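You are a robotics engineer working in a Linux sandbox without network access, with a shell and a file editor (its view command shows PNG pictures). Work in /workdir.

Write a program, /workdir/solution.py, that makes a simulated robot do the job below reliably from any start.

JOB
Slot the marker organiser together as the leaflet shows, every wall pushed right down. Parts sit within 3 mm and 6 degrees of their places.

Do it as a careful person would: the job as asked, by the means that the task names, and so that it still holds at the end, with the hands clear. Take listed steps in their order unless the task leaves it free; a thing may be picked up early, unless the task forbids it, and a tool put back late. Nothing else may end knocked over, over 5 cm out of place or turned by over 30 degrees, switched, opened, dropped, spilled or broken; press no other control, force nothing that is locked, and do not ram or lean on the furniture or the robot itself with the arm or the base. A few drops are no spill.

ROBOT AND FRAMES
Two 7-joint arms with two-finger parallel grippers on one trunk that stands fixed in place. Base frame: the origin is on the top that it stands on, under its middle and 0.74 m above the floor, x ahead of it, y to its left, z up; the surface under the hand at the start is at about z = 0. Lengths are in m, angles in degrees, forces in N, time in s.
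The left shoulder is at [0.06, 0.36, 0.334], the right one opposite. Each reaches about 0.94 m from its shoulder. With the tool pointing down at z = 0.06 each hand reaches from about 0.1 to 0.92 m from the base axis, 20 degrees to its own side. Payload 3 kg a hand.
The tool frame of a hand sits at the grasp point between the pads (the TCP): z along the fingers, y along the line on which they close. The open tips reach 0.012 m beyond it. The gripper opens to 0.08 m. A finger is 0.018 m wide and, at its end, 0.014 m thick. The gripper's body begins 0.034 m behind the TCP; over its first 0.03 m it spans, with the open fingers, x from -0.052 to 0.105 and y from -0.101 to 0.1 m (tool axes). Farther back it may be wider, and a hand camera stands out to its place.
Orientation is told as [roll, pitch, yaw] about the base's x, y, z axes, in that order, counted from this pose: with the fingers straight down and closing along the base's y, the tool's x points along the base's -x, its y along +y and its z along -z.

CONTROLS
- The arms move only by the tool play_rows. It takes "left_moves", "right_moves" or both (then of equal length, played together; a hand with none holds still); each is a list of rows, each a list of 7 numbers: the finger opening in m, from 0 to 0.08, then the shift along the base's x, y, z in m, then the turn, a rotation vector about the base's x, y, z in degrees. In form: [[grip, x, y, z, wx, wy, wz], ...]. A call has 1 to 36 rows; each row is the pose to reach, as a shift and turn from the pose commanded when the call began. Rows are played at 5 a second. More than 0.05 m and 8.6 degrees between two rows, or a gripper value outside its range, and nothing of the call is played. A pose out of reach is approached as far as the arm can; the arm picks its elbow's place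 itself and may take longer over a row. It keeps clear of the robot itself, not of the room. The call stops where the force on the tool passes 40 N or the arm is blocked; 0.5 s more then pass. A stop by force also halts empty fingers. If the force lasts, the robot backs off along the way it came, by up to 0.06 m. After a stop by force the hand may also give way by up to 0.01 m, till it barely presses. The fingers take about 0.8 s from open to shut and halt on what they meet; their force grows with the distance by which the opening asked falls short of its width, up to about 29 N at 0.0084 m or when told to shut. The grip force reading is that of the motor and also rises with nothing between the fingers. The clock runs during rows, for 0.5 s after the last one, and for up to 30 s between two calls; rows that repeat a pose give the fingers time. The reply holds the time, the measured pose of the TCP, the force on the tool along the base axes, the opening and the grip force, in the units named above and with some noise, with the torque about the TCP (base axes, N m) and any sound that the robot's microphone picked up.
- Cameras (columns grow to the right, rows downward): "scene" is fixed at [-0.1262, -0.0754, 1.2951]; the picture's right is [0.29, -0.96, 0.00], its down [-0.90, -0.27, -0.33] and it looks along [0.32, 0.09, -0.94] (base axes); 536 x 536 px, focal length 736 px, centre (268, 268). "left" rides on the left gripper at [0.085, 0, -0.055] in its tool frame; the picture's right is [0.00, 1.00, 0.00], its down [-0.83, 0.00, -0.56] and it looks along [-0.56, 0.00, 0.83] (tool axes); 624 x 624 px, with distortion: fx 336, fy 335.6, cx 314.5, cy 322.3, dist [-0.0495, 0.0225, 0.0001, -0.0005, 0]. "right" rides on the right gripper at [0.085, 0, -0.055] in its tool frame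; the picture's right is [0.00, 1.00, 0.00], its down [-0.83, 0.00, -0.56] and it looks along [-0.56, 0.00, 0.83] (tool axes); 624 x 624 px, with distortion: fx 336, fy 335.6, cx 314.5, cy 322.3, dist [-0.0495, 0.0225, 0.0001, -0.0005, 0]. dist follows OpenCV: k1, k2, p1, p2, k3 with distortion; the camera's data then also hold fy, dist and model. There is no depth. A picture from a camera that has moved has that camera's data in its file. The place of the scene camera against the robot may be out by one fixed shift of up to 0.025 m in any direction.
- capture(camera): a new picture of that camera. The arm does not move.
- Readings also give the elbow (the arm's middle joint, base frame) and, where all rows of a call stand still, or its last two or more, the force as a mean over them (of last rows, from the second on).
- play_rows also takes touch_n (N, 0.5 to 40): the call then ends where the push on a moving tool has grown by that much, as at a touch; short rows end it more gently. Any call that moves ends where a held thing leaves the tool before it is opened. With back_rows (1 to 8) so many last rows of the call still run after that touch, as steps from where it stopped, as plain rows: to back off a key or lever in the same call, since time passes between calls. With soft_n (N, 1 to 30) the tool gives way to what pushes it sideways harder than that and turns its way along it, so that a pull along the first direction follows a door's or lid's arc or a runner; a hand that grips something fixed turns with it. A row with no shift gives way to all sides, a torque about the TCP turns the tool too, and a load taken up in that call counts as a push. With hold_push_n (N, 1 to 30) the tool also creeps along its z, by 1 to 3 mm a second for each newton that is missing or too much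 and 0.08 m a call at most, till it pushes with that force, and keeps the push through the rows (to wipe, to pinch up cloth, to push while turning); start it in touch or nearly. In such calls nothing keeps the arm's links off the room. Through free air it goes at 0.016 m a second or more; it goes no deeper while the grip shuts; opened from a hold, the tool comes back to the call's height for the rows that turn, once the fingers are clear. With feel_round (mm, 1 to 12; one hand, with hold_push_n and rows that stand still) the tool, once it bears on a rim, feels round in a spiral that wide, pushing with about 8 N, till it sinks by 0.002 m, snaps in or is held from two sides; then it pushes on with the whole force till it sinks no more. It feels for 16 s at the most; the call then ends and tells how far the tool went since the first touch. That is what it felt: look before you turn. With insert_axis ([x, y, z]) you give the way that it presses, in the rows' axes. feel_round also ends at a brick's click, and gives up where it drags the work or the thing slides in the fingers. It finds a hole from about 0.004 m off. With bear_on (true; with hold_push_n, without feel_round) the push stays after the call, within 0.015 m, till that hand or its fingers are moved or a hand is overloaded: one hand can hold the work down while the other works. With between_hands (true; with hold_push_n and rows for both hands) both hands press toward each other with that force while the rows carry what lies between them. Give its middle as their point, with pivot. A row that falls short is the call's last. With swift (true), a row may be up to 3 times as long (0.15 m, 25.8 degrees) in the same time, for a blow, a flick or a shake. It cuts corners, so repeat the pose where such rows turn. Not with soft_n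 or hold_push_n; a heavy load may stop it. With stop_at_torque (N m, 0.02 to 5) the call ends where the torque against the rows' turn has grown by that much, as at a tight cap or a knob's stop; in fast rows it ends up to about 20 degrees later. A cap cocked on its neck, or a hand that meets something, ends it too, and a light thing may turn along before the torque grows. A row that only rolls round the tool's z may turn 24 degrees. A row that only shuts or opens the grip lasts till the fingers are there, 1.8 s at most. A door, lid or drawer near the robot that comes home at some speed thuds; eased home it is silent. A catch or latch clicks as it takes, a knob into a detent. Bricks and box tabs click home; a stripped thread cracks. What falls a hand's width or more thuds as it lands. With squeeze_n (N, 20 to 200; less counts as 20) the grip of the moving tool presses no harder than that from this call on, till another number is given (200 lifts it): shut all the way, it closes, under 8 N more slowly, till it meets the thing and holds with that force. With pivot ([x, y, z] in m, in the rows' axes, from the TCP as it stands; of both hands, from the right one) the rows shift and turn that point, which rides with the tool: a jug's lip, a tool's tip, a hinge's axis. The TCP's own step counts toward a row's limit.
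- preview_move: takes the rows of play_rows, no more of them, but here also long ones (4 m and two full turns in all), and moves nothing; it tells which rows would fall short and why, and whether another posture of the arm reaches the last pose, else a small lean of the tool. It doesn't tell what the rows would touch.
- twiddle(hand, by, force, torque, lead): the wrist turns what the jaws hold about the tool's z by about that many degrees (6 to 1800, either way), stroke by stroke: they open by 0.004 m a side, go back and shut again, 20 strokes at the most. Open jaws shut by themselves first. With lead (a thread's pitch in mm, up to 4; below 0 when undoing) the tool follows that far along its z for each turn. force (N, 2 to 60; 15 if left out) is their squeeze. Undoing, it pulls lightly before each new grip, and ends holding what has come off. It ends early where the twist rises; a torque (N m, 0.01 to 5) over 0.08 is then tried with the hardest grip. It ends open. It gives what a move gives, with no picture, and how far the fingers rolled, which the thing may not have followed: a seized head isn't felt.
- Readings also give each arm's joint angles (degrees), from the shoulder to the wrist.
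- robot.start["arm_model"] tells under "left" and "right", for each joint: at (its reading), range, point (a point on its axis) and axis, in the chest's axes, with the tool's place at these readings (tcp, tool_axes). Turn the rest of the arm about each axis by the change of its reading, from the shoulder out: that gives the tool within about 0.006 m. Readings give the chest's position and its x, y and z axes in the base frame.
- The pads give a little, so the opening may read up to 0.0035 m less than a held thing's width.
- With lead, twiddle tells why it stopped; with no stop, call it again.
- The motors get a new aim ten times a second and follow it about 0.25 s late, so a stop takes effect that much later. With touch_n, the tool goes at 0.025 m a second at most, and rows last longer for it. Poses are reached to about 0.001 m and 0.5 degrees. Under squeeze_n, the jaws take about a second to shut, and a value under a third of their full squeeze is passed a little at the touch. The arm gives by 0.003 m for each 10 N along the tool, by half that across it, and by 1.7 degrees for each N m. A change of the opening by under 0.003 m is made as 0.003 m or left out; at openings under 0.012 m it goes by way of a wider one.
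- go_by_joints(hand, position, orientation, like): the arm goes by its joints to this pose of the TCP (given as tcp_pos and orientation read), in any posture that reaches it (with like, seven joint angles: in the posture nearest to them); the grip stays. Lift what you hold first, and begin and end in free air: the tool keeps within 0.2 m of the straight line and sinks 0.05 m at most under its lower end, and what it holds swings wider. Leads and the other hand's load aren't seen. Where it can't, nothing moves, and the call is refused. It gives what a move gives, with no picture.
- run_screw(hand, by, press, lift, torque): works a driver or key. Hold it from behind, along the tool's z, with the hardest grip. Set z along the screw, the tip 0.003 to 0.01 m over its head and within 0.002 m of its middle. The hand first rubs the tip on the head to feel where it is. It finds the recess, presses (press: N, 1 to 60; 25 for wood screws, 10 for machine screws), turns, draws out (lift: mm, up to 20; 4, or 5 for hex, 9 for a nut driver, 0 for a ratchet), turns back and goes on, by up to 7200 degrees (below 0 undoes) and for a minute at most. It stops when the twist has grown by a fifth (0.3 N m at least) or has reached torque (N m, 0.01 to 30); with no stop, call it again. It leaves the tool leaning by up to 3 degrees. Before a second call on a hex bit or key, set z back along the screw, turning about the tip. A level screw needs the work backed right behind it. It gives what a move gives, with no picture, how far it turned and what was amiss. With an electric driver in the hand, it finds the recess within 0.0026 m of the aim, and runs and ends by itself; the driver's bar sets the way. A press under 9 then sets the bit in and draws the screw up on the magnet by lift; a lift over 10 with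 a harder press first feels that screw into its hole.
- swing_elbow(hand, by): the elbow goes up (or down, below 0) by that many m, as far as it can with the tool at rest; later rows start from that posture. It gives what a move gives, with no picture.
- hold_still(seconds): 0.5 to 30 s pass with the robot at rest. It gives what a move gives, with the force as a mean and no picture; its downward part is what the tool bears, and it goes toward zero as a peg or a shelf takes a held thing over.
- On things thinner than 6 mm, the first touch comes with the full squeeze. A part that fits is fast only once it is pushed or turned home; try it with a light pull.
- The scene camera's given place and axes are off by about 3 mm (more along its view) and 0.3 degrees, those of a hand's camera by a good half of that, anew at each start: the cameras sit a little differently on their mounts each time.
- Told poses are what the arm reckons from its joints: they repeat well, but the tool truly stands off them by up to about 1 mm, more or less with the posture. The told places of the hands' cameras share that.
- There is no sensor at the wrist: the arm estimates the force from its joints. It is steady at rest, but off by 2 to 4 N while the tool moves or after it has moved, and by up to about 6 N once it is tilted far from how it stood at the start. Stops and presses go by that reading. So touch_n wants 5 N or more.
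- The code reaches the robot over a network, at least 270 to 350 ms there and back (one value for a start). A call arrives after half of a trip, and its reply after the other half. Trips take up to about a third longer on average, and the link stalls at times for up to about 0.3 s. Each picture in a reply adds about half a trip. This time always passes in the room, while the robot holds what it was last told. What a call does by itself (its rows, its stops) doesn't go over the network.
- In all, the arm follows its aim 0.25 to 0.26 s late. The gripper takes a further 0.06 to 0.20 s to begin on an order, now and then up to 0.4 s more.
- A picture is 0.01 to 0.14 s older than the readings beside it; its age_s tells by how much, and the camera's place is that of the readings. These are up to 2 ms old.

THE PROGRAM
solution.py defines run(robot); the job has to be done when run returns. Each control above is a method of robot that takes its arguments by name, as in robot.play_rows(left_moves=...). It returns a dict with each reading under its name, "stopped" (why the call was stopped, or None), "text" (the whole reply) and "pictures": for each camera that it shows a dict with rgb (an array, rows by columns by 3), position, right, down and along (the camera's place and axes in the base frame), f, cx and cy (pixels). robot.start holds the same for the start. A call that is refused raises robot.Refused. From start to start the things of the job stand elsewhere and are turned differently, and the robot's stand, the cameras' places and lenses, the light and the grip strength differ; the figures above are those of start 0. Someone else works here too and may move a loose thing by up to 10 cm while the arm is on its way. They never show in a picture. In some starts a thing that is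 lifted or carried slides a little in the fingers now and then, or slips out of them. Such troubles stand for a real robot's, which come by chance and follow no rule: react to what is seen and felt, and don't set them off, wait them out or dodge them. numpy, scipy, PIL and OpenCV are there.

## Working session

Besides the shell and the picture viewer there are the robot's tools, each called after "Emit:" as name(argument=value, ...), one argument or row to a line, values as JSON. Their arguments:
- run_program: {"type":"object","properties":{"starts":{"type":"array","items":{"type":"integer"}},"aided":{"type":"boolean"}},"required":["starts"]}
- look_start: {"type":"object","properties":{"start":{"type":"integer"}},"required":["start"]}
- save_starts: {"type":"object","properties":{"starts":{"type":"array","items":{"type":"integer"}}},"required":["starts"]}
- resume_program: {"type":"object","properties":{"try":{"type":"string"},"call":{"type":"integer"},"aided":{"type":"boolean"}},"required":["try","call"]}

Start 0 reads:
clock: 0.0
left_tcp_pos: [0.6132, 0.3102, 0.3162]
left_orientation: [0.0, 0.0, 0.0]
left_force: [0.0, 0.0, 0.0]
left_moment: [0.0, 0.0, 0.0]
left_gripper_width: 0.0799
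left_grasp_force: 0.0
left_joint angles: [3.7, 2.2, 1.5, 118.3, -0.1, 59.5, 5.2]
left_elbow: [0.1541, 0.3519, 0.6471]
right_tcp_pos: [0.536, -0.2016, 0.3554]
right_orientation: [0.0, 0.0, 0.0]
right_force: [0.0, 0.0, 0.0]
right_moment: [0.0, 0.0, 0.0]
right_gripper_width: 0.0799
right_grasp_force: 0.1
right_joint angles: [13.5, -8.8, 4.7, 125.2, 0.8, 63.7, 17.8]
right_elbow: [0.0898, -0.3458, 0.6591]
chest position: [-0.0, 0.0002, 0.334]
chest axes: [[1.0, 0.0, 0.0], [0.0, 1.0, 0.0], [0.0, 0.0, 1.0]]
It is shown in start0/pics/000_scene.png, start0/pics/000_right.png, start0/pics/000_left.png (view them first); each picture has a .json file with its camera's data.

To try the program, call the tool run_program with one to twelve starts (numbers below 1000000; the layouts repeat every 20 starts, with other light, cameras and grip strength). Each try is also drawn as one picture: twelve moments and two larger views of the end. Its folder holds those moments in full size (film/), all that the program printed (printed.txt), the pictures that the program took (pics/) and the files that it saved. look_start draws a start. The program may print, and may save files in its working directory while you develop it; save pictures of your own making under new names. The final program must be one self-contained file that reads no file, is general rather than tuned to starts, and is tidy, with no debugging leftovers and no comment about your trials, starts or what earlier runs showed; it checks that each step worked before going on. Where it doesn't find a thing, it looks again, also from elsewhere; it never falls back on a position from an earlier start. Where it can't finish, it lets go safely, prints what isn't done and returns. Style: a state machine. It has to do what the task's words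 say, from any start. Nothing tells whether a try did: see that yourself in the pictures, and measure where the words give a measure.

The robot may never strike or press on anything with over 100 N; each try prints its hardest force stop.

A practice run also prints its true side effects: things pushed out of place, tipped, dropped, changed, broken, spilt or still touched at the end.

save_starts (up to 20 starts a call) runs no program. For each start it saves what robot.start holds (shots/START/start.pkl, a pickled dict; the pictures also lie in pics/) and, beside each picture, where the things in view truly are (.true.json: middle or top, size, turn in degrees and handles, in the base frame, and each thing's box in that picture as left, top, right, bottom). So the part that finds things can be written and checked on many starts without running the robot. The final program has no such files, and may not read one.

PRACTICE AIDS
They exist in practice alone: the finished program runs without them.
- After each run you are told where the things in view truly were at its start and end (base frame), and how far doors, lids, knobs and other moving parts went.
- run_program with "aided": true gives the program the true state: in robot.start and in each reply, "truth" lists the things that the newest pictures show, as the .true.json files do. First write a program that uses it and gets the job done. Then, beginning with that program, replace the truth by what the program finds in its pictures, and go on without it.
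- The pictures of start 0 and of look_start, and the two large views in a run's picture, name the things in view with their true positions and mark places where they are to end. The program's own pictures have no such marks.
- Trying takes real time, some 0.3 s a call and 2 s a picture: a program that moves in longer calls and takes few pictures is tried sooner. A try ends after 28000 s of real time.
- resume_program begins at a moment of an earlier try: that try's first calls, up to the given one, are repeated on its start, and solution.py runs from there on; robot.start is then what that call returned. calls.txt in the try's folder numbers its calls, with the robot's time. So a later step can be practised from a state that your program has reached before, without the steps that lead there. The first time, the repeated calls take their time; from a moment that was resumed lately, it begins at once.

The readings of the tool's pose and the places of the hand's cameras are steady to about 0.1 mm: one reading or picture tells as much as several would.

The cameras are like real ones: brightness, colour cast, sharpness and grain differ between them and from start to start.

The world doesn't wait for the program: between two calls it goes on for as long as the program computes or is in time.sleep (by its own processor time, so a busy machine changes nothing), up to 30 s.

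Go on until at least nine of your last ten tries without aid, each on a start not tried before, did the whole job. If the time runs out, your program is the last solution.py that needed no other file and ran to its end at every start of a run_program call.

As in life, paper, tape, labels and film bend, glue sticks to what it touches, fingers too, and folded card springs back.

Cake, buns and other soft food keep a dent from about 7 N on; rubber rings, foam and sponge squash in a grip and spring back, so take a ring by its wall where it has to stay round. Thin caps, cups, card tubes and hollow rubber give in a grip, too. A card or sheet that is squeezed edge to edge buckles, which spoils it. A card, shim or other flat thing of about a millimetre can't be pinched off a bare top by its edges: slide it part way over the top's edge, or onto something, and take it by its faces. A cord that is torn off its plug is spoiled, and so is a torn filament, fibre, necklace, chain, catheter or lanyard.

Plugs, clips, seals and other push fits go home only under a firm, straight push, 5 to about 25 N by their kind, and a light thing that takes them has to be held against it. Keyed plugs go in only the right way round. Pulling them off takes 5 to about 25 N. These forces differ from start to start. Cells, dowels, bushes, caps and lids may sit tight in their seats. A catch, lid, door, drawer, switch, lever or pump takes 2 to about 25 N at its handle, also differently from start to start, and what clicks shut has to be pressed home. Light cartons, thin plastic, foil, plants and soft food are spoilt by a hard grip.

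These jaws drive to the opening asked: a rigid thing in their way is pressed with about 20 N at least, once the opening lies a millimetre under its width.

```bash
cd /workdir; ls -laR . | head -50; for f in start0/pics/*.json; do echo $f; cat $f; echo; done; nproc; free -g; python3 -c "import cv2, scipy, numpy; print(cv2.__version__, scipy.__version__, numpy.__version__)"
```

```text
.:
total 16
drwxr-xr-x  4 agent agent 4096 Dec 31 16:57 .
drwxr-xr-x 22 root  root  4096 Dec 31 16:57 ..
drwxr-xr-x  2 agent agent 4096 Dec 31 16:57 pics
drwxr-xr-x  3 agent agent 4096 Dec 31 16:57 start0

./pics:
total 8
drwxr-xr-x 2 agent agent 4096 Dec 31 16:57 .
drwxr-xr-x 4 agent agent 4096 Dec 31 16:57 ..

./start0:
total 12
drwxr-xr-x 3 agent agent 4096 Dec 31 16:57 .
drwxr-xr-x 4 agent agent 4096 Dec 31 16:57 ..
drwxr-xr-x 2 agent agent 4096 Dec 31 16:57 pics

./start0/pics:
total 1440
drwxr-xr-x 2 agent agent   4096 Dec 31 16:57 .
drwxr-xr-x 3 agent agent   4096 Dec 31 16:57 ..
-rw-r--r-- 1 agent agent    275 Jan  1  1970 000_left.json
-rw-r--r-- 1 agent agent 534281 Jan  1  1970 000_left.png
-rw-r--r-- 1 agent agent    275 Jan  1  1970 000_right.json
-rw-r--r-- 1 agent agent 467858 Jan  1  1970 000_right.png
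-rw-r--r-- 1 agent agent    199 Jan  1  1970 000_scene.json
-rw-r--r-- 1 agent agent 443412 Jan  1  1970 000_scene.png
start0/pics/000_left.json
{"position": [0.5286, 0.3109, 0.3704], "right": [-0.0015, 1.0, 0.0023], "down": [0.8274, -0.0001, 0.5616], "along": [0.5616, 0.0027, -0.8274], "f": 336.0, "cx": 314.5, "cy": 322.3, "fy": 335.6, "dist": [-0.0495, 0.0225, 0.0001, -0.0005, 0], "model": "radial", "age_s": 0.052}
start0/pics/000_right.json
{"position": [0.4511, -0.2021, 0.4107], "right": [-0.0019, 1.0, 0.0021], "down": [0.8275, 0.0003, 0.5616], "along": [0.5616, 0.0028, -0.8275], "f": 336.0, "cx": 314.5, "cy": 322.3, "fy": 335.6, "dist": [-0.0495, 0.0225, 0.0001, -0.0005, 0], "model": "radial", "age_s": 0.043}
start0/pics/000_scene.json
{"position": [-0.1262, -0.0754, 1.2951], "right": [0.2874, -0.9578, 0.0], "down": [-0.9044, -0.2713, -0.3293], "along": [0.3154, 0.0946, -0.9442], "f": 736.3, "cx": 268.0, "cy": 268.0, "age_s": 0.03}
2
               total        used        free      shared  buff/cache   available
Mem:               3           0           3           0           0           3
Swap:              0           0           0
4.12.0 1.16.1 2.3.5
```

View /workdir/start0/pics/000_scene.png

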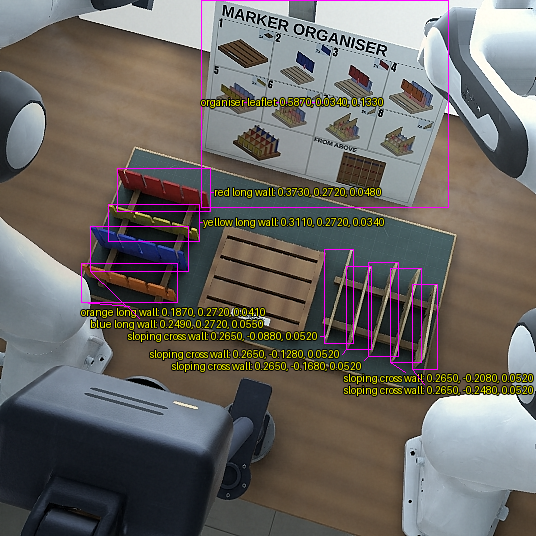

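View /workdir/start0/pics/000_right.png

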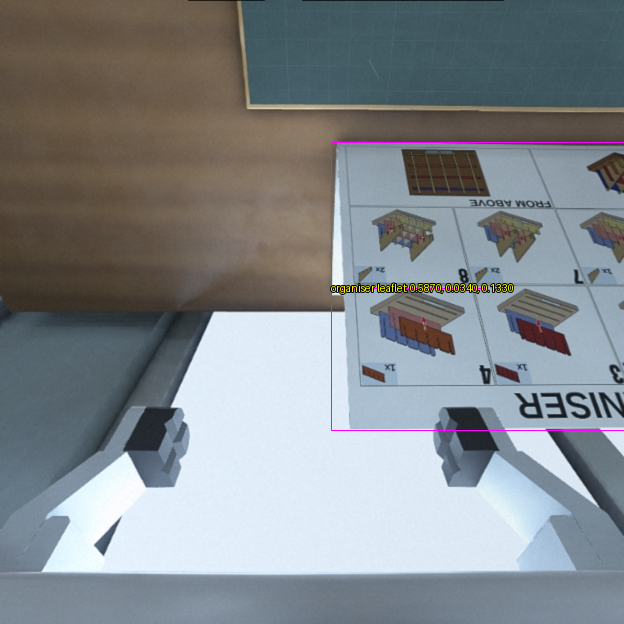

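View /workdir/start0/pics/000_left.png

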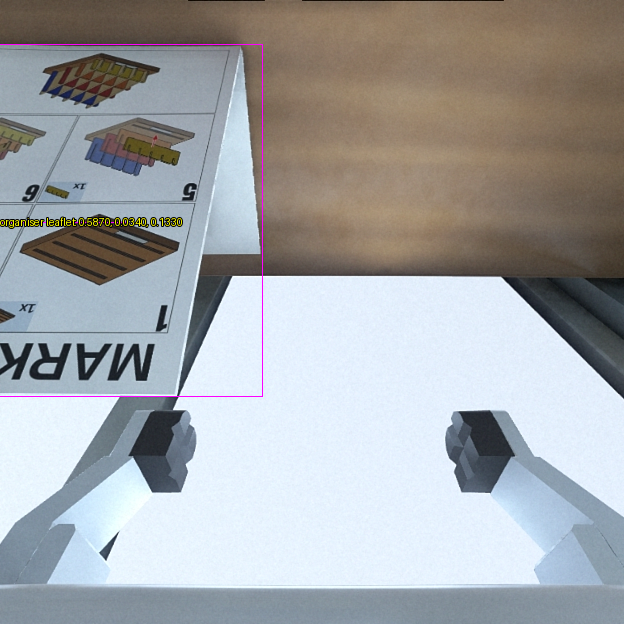

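Emit:
save_starts(
  starts=[0,1,2,3,4,5,6,7,8,9,10,11,12,13,14,15,16,17,18,19],
)

```text
shots/0: start.pkl, pics/000_scene.true.json, pics/000_right.true.json, pics/000_left.true.json
shots/1: start.pkl, pics/000_scene.true.json, pics/000_right.true.json, pics/000_left.true.json
shots/2: start.pkl, pics/000_scene.true.json, pics/000_right.true.json, pics/000_left.true.json
shots/3: start.pkl, pics/000_scene.true.json, pics/000_right.true.json, pics/000_left.true.json
shots/4: start.pkl, pics/000_scene.true.json, pics/000_right.true.json, pics/000_left.true.json
shots/5: start.pkl, pics/000_scene.true.json, pics/000_right.true.json, pics/000_left.true.json
shots/6: start.pkl, pics/000_scene.true.json, pics/000_right.true.json, pics/000_left.true.json
shots/7: start.pkl, pics/000_scene.true.json, pics/000_right.true.json, pics/000_left.true.json
shots/8: start.pkl, pics/000_scene.true.json, pics/000_right.true.json, pics/000_left.true.json
shots/9: start.pkl, pics/000_scene.true.json, pics/000_right.true.json, pics/000_left.true.json
shots/10: start.pkl, pics/000_scene.true.json, pics/000_right.true.json, pics/000_left.true.json
shots/11: start.pkl, pics/000_scene.true.json, pics/000_right.true.json, pics/000_left.true.json
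shots/12: start.pkl, pics/000_scene.true.json, pics/000_right.true.json, pics/000_left.true.json
shots/13: start.pkl, pics/000_scene.true.json, pics/000_right.true.json, pics/000_left.true.json
shots/14: start.pkl, pics/000_scene.true.json, pics/000_right.true.json, pics/000_left.true.json
shots/15: start.pkl, pics/000_scene.true.json, pics/000_right.true.json, pics/000_left.true.json
shots/16: start.pkl, pics/000_scene.true.json, pics/000_right.true.json, pics/000_left.true.json
shots/17: start.pkl, pics/000_scene.true.json, pics/000_right.true.json, pics/000_left.true.json
shots/18: start.pkl, pics/000_scene.true.json, pics/000_right.true.json, pics/000_left.true.json
shots/19: start.pkl, pics/000_scene.true.json, pics/000_right.true.json, pics/000_left.true.json
```

Emit:
look_start(
  start=1,
)

```text
clock: 0.0
left_tcp_pos: [0.585, 0.0254, 0.2821]
left_orientation: [-0.1, 0.0, 0.2]
left_force: [0.0, 0.0, 0.0]
left_moment: [0.0, 0.0, 0.0]
left_gripper_width: 0.08
left_grasp_force: 0.0
left_joint angles: [28.5, 15.4, 4.4, 105.8, -1.2, 58.9, 33.5]
left_elbow: [0.2, 0.2771, 0.6172]
right_tcp_pos: [0.4379, -0.3884, 0.3466]
right_orientation: [0.0, 0.1, 0.0]
right_force: [0.0, 0.0, 0.0]
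right_moment: [0.0, 0.0, 0.0]
right_gripper_width: 0.08
right_grasp_force: 0.1
right_joint angles: [-4.0, -30.7, -0.4, 146.7, -0.2, 64.1, -4.1]
right_elbow: [-0.03, -0.3539, 0.6479]
chest position: [-0.0001, 0.0001, 0.334]
chest axes: [[1.0, 0.0004, 0.0], [-0.0004, 1.0, 0.0], [0.0, 0.0, 1.0]]
head pan, tilt: [-1.1, 65.9]
pictures: runs/002_start1/pics/000_scene.png, runs/002_start1/pics/000_right.png, runs/002_start1/pics/000_left.png
```

```bash
cd /workdir; ls -R shots/0 runs | head -40; cat shots/0/pics/000_scene.true.json; echo; python3 -c "
import pickle
d=pickle.load(open('shots/0/start.pkl','rb'))
for k,v in d.items():
    if k=='pictures':
        for c,p in v.items(): print(c,{a:(b if a!='rgb' else b.shape) for a,b in p.items()})
    else: print(k,v)
"
```

```text
runs:
002_start1

runs/002_start1:
pics

runs/002_start1/pics:
000_left.json
000_left.png
000_right.json
000_right.png
000_scene.json
000_scene.png

shots/0:
pics
start.pkl

shots/0/pics:
000_left.json
000_left.png
000_left.true.json
000_right.json
000_right.png
000_right.true.json
000_scene.json
000_scene.png
000_scene.true.json
{"time_s": 0.0, "things": [{"name": "yellow long wall", "centre": [0.311, 0.272, 0.034], "size": [0.17, 0.004, 0.049], "yaw": -90.0, "tilt": 0, "foot_top_z": [0.009, 0.058], "box": [108, 204, 199, 241]}, {"name": "orange long wall", "centre": [0.187, 0.272, 0.041], "size": [0.17, 0.004, 0.063], "yaw": -90.0, "tilt": 0, "foot_top_z": [0.009, 0.072], "box": [81, 263, 177, 302]}, {"name": "red long wall", "centre": [0.373, 0.272, 0.048], "size": [0.17, 0.004, 0.077], "yaw": -90.0, "tilt": 0, "foot_top_z": [0.009, 0.086], "box": [117, 168, 210, 211]}, {"name": "blue long wall", "centre": [0.249, 0.272, 0.055], "size": [0.17, 0.004, 0.091], "yaw": -90.0, "tilt": 0, "foot_top_z":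 [0.009, 0.1], "box": [90, 226, 188, 271]}, {"name": "sloping cross wall", "centre": [0.265, -0.088, 0.052], "size": [0.15, 0.004, 0.087], "yaw": 0.0, "tilt": 0, "foot_top_z": [0.009, 0.096], "box": [324, 249, 353, 343]}, {"name": "sloping cross wall", "centre": [0.265, -0.128, 0.052], "size": [0.15, 0.004, 0.087], "yaw": -180.0, "tilt": 0, "foot_top_z": [0.009, 0.096], "box": [346, 266, 371, 349]}, {"name": "sloping cross wall", "centre": [0.265, -0.168, 0.052], "size": [0.15, 0.004, 0.087], "yaw": 0.0, "tilt": 0, "foot_top_z": [0.009, 0.096], "box": [368, 262, 398, 356]}, {"name": "sloping cross wall", "centre": [0.265, -0.208, 0.052], "size": [0.15, 0.004, 0.087], "yaw": 0.0, "tilt": 0, "foot_top_z": [0.009, 0.096], "box": [390, 268, 421, 362]}, {"name": "sloping cross wall", "centre": [0.265, -0.248, 0.052], "size": [0.15, 0.004, 0.087], "yaw": -180.0, "tilt": 0, "foot_top_z": [0.009, 0.096], "box": [412, 284, 437, 369]}, {"name": "organiser leaflet", "centre": [0.587, 0.034, 0.133], "size": [0.42, 0.193, 0.265], "yaw": -90.0, "tilt": 0, "foot_top_z": [0.0, 0.265], "box": [201, 0, 448, 207]}]}
stopped None
text clock: 0.0
left_tcp_pos: [0.6132, 0.3102, 0.3162]
left_orientation: [0.0, 0.0, 0.0]
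left_force: [0.0, 0.0, 0.0]
left_moment: [0.0, 0.0, 0.0]
left_gripper_width: 0.0799
left_grasp_force: 0.0
left_joint angles: [3.7, 2.2, 1.5, 118.3, -0.1, 59.5, 5.2]
left_elbow: [0.1541, 0.3519, 0.6471]
right_tcp_pos: [0.536, -0.2016, 0.3554]
right_orientation: [0.0, 0.0, 0.0]
right_force: [0.0, 0.0, 0.0]
right_moment: [0.0, 0.0, 0.0]
right_gripper_width: 0.0799
right_grasp_force: 0.1
right_joint angles: [13.5, -8.8, 4.7, 125.2, 0.8, 63.7, 17.8]
right_elbow: [0.0898, -0.3458, 0.6591]
chest position: [-0.0, 0.0002, 0.334]
chest axes: [[1.0, 0.0, 0.0], [0.0, 1.0, 0.0], [0.0, 0.0, 1.0]]
clock 0.0
left_tcp_pos [0.6132, 0.3102, 0.3162]
left_orientation [0.0, 0.0, 0.0]
left_force [0.0, 0.0, 0.0]
left_moment [0.0, 0.0, 0.0]
left_gripper_width 0.0799
left_grasp_force 0.0
left_joint angles [3.7, 2.2, 1.5, 118.3, -0.1, 59.5, 5.2]
left_elbow [0.1541, 0.3519, 0.6471]
right_tcp_pos [0.536, -0.2016, 0.3554]
right_orientation [0.0, 0.0, 0.0]
right_force [0.0, 0.0, 0.0]
right_moment [0.0, 0.0, 0.0]
right_gripper_width 0.0799
right_grasp_force 0.1
right_joint angles [13.5, -8.8, 4.7, 125.2, 0.8, 63.7, 17.8]
right_elbow [0.0898, -0.3458, 0.6591]
chest position [-0.0, 0.0002, 0.334]
chest axes [[1.0, 0.0, 0.0], [0.0, 1.0, 0.0], [0.0, 0.0, 1.0]]
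scene {'position': array([-0.1262, -0.0754,  1.2951]), 'right': array([ 0.2874, -0.9578,  0.    ]), 'down': array([-0.9044, -0.2713, -0.3293]), 'along': array([ 0.3154,  0.0946, -0.9442]), 'f': 736.3, 'cx': 268.0, 'cy': 268.0, 'age_s': 0.03, 'rgb': (536, 536, 3)}
right {'position': array([ 0.4511, -0.2021,  0.4107]), 'right': array([-0.0019,  1.    ,  0.0021]), 'down': array([8.275e-01, 3.000e-04, 5.616e-01]), 'along': array([ 0.5616,  0.0028, -0.8275]), 'f': 336.0, 'cx': 314.5, 'cy': 322.3, 'fy': 335.6, 'dist': array([-0.0495,  0.0225,  0.0001, -0.0005,  0.    ]), 'model': 'radial', 'age_s': 0.043, 'rgb': (624, 624, 3)}
left {'position': array([0.5286, 0.3109, 0.3704]), 'right': array([-0.0015,  1.    ,  0.0023]), 'down': array([ 8.274e-01, -1.000e-04,  5.616e-01]), 'along': array([ 0.5616,  0.0027, -0.8274]), 'f': 336.0, 'cx': 314.5, 'cy': 322.3, 'fy': 335.6, 'dist': array([-0.0495,  0.0225,  0.0001, -0.0005,  0.    ]), 'model': 'radial', 'age_s': 0.052, 'rgb': (624, 624, 3)}
arm_model {'left': {'at': [3.67, 2.21, 1.48, 118.26, -0.07, 59.52, 5.2], 'range': [[-164.0, 164.0], [-99.0, 99.0], [-164.0, 164.0], [6.0, 174.0], [-164.0, 164.0], [-33.0, 179.0], [-209.0, 119.0]], 'point': [[0.06, 0.36, 0.0], [0.06, 0.36, 0.0], [0.0722, 0.3592, 0.3158], [0.1543, 0.3518, 0.3126], [0.5256, 0.3182, 0.189], [0.5256, 0.3182, 0.189], [0.6132, 0.3103, 0.082]], 'axis': [[0.0, 0.0, -1.0], [0.064, 0.9979, 0.0], [-0.0385, 0.0025, -0.9993], [0.0898, 0.996, -0.001], [-0.8584, 0.0779, 0.5071], [0.0904, 0.9959, 0.0], [-0.0001, 0.0, 1.0]], 'slides': [False, False, False, False, False, False, False], 'tcp': [0.6132, 0.3103, -0.018], 'tool_axes': [[-1.0, -0.0002, -0.0001], [-0.0002, 1.0, 0.0], [0.0001, 0.0, -1.0]]}, 'right': {'at': [13.49, -8.85, 4.71, 125.16, 0.79, 63.69, 17.77], 'range': [[-164.0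, 164.0], [-99.0, 99.0], [-164.0, 164.0], [6.0, 174.0], [-164.0, 164.0], [-33.0, 179.0], [-209.0, 119.0]], 'point': [[0.06, -0.36, 0.0], [0.06, -0.36, 0.0], [0.0127, -0.3713, 0.3123], [0.0902, -0.3458, 0.3249], [0.4524, -0.2284, 0.2285], [0.4524, -0.2284, 0.2285], [0.5361, -0.2016, 0.1214]], 'axis': [[0.0, 0.0, 1.0], [-0.2332, 0.9724, 0.0], [-0.1496, -0.0359, 0.9881], [-0.3113, 0.9502, -0.0126], [0.8534, 0.2737, -0.4437], [-0.3055, 0.9522, -0.0002], [-0.0004, -0.0004, -1.0]], 'slides': [False, False, False, False, False, False, False], 'tcp': [0.5361, -0.2016, 0.0214], 'tool_axes': [[-1.0, -0.0003, 0.0004], [-0.0003, 1.0, -0.0004], [-0.0004, -0.0004, -1.0]]}}
```

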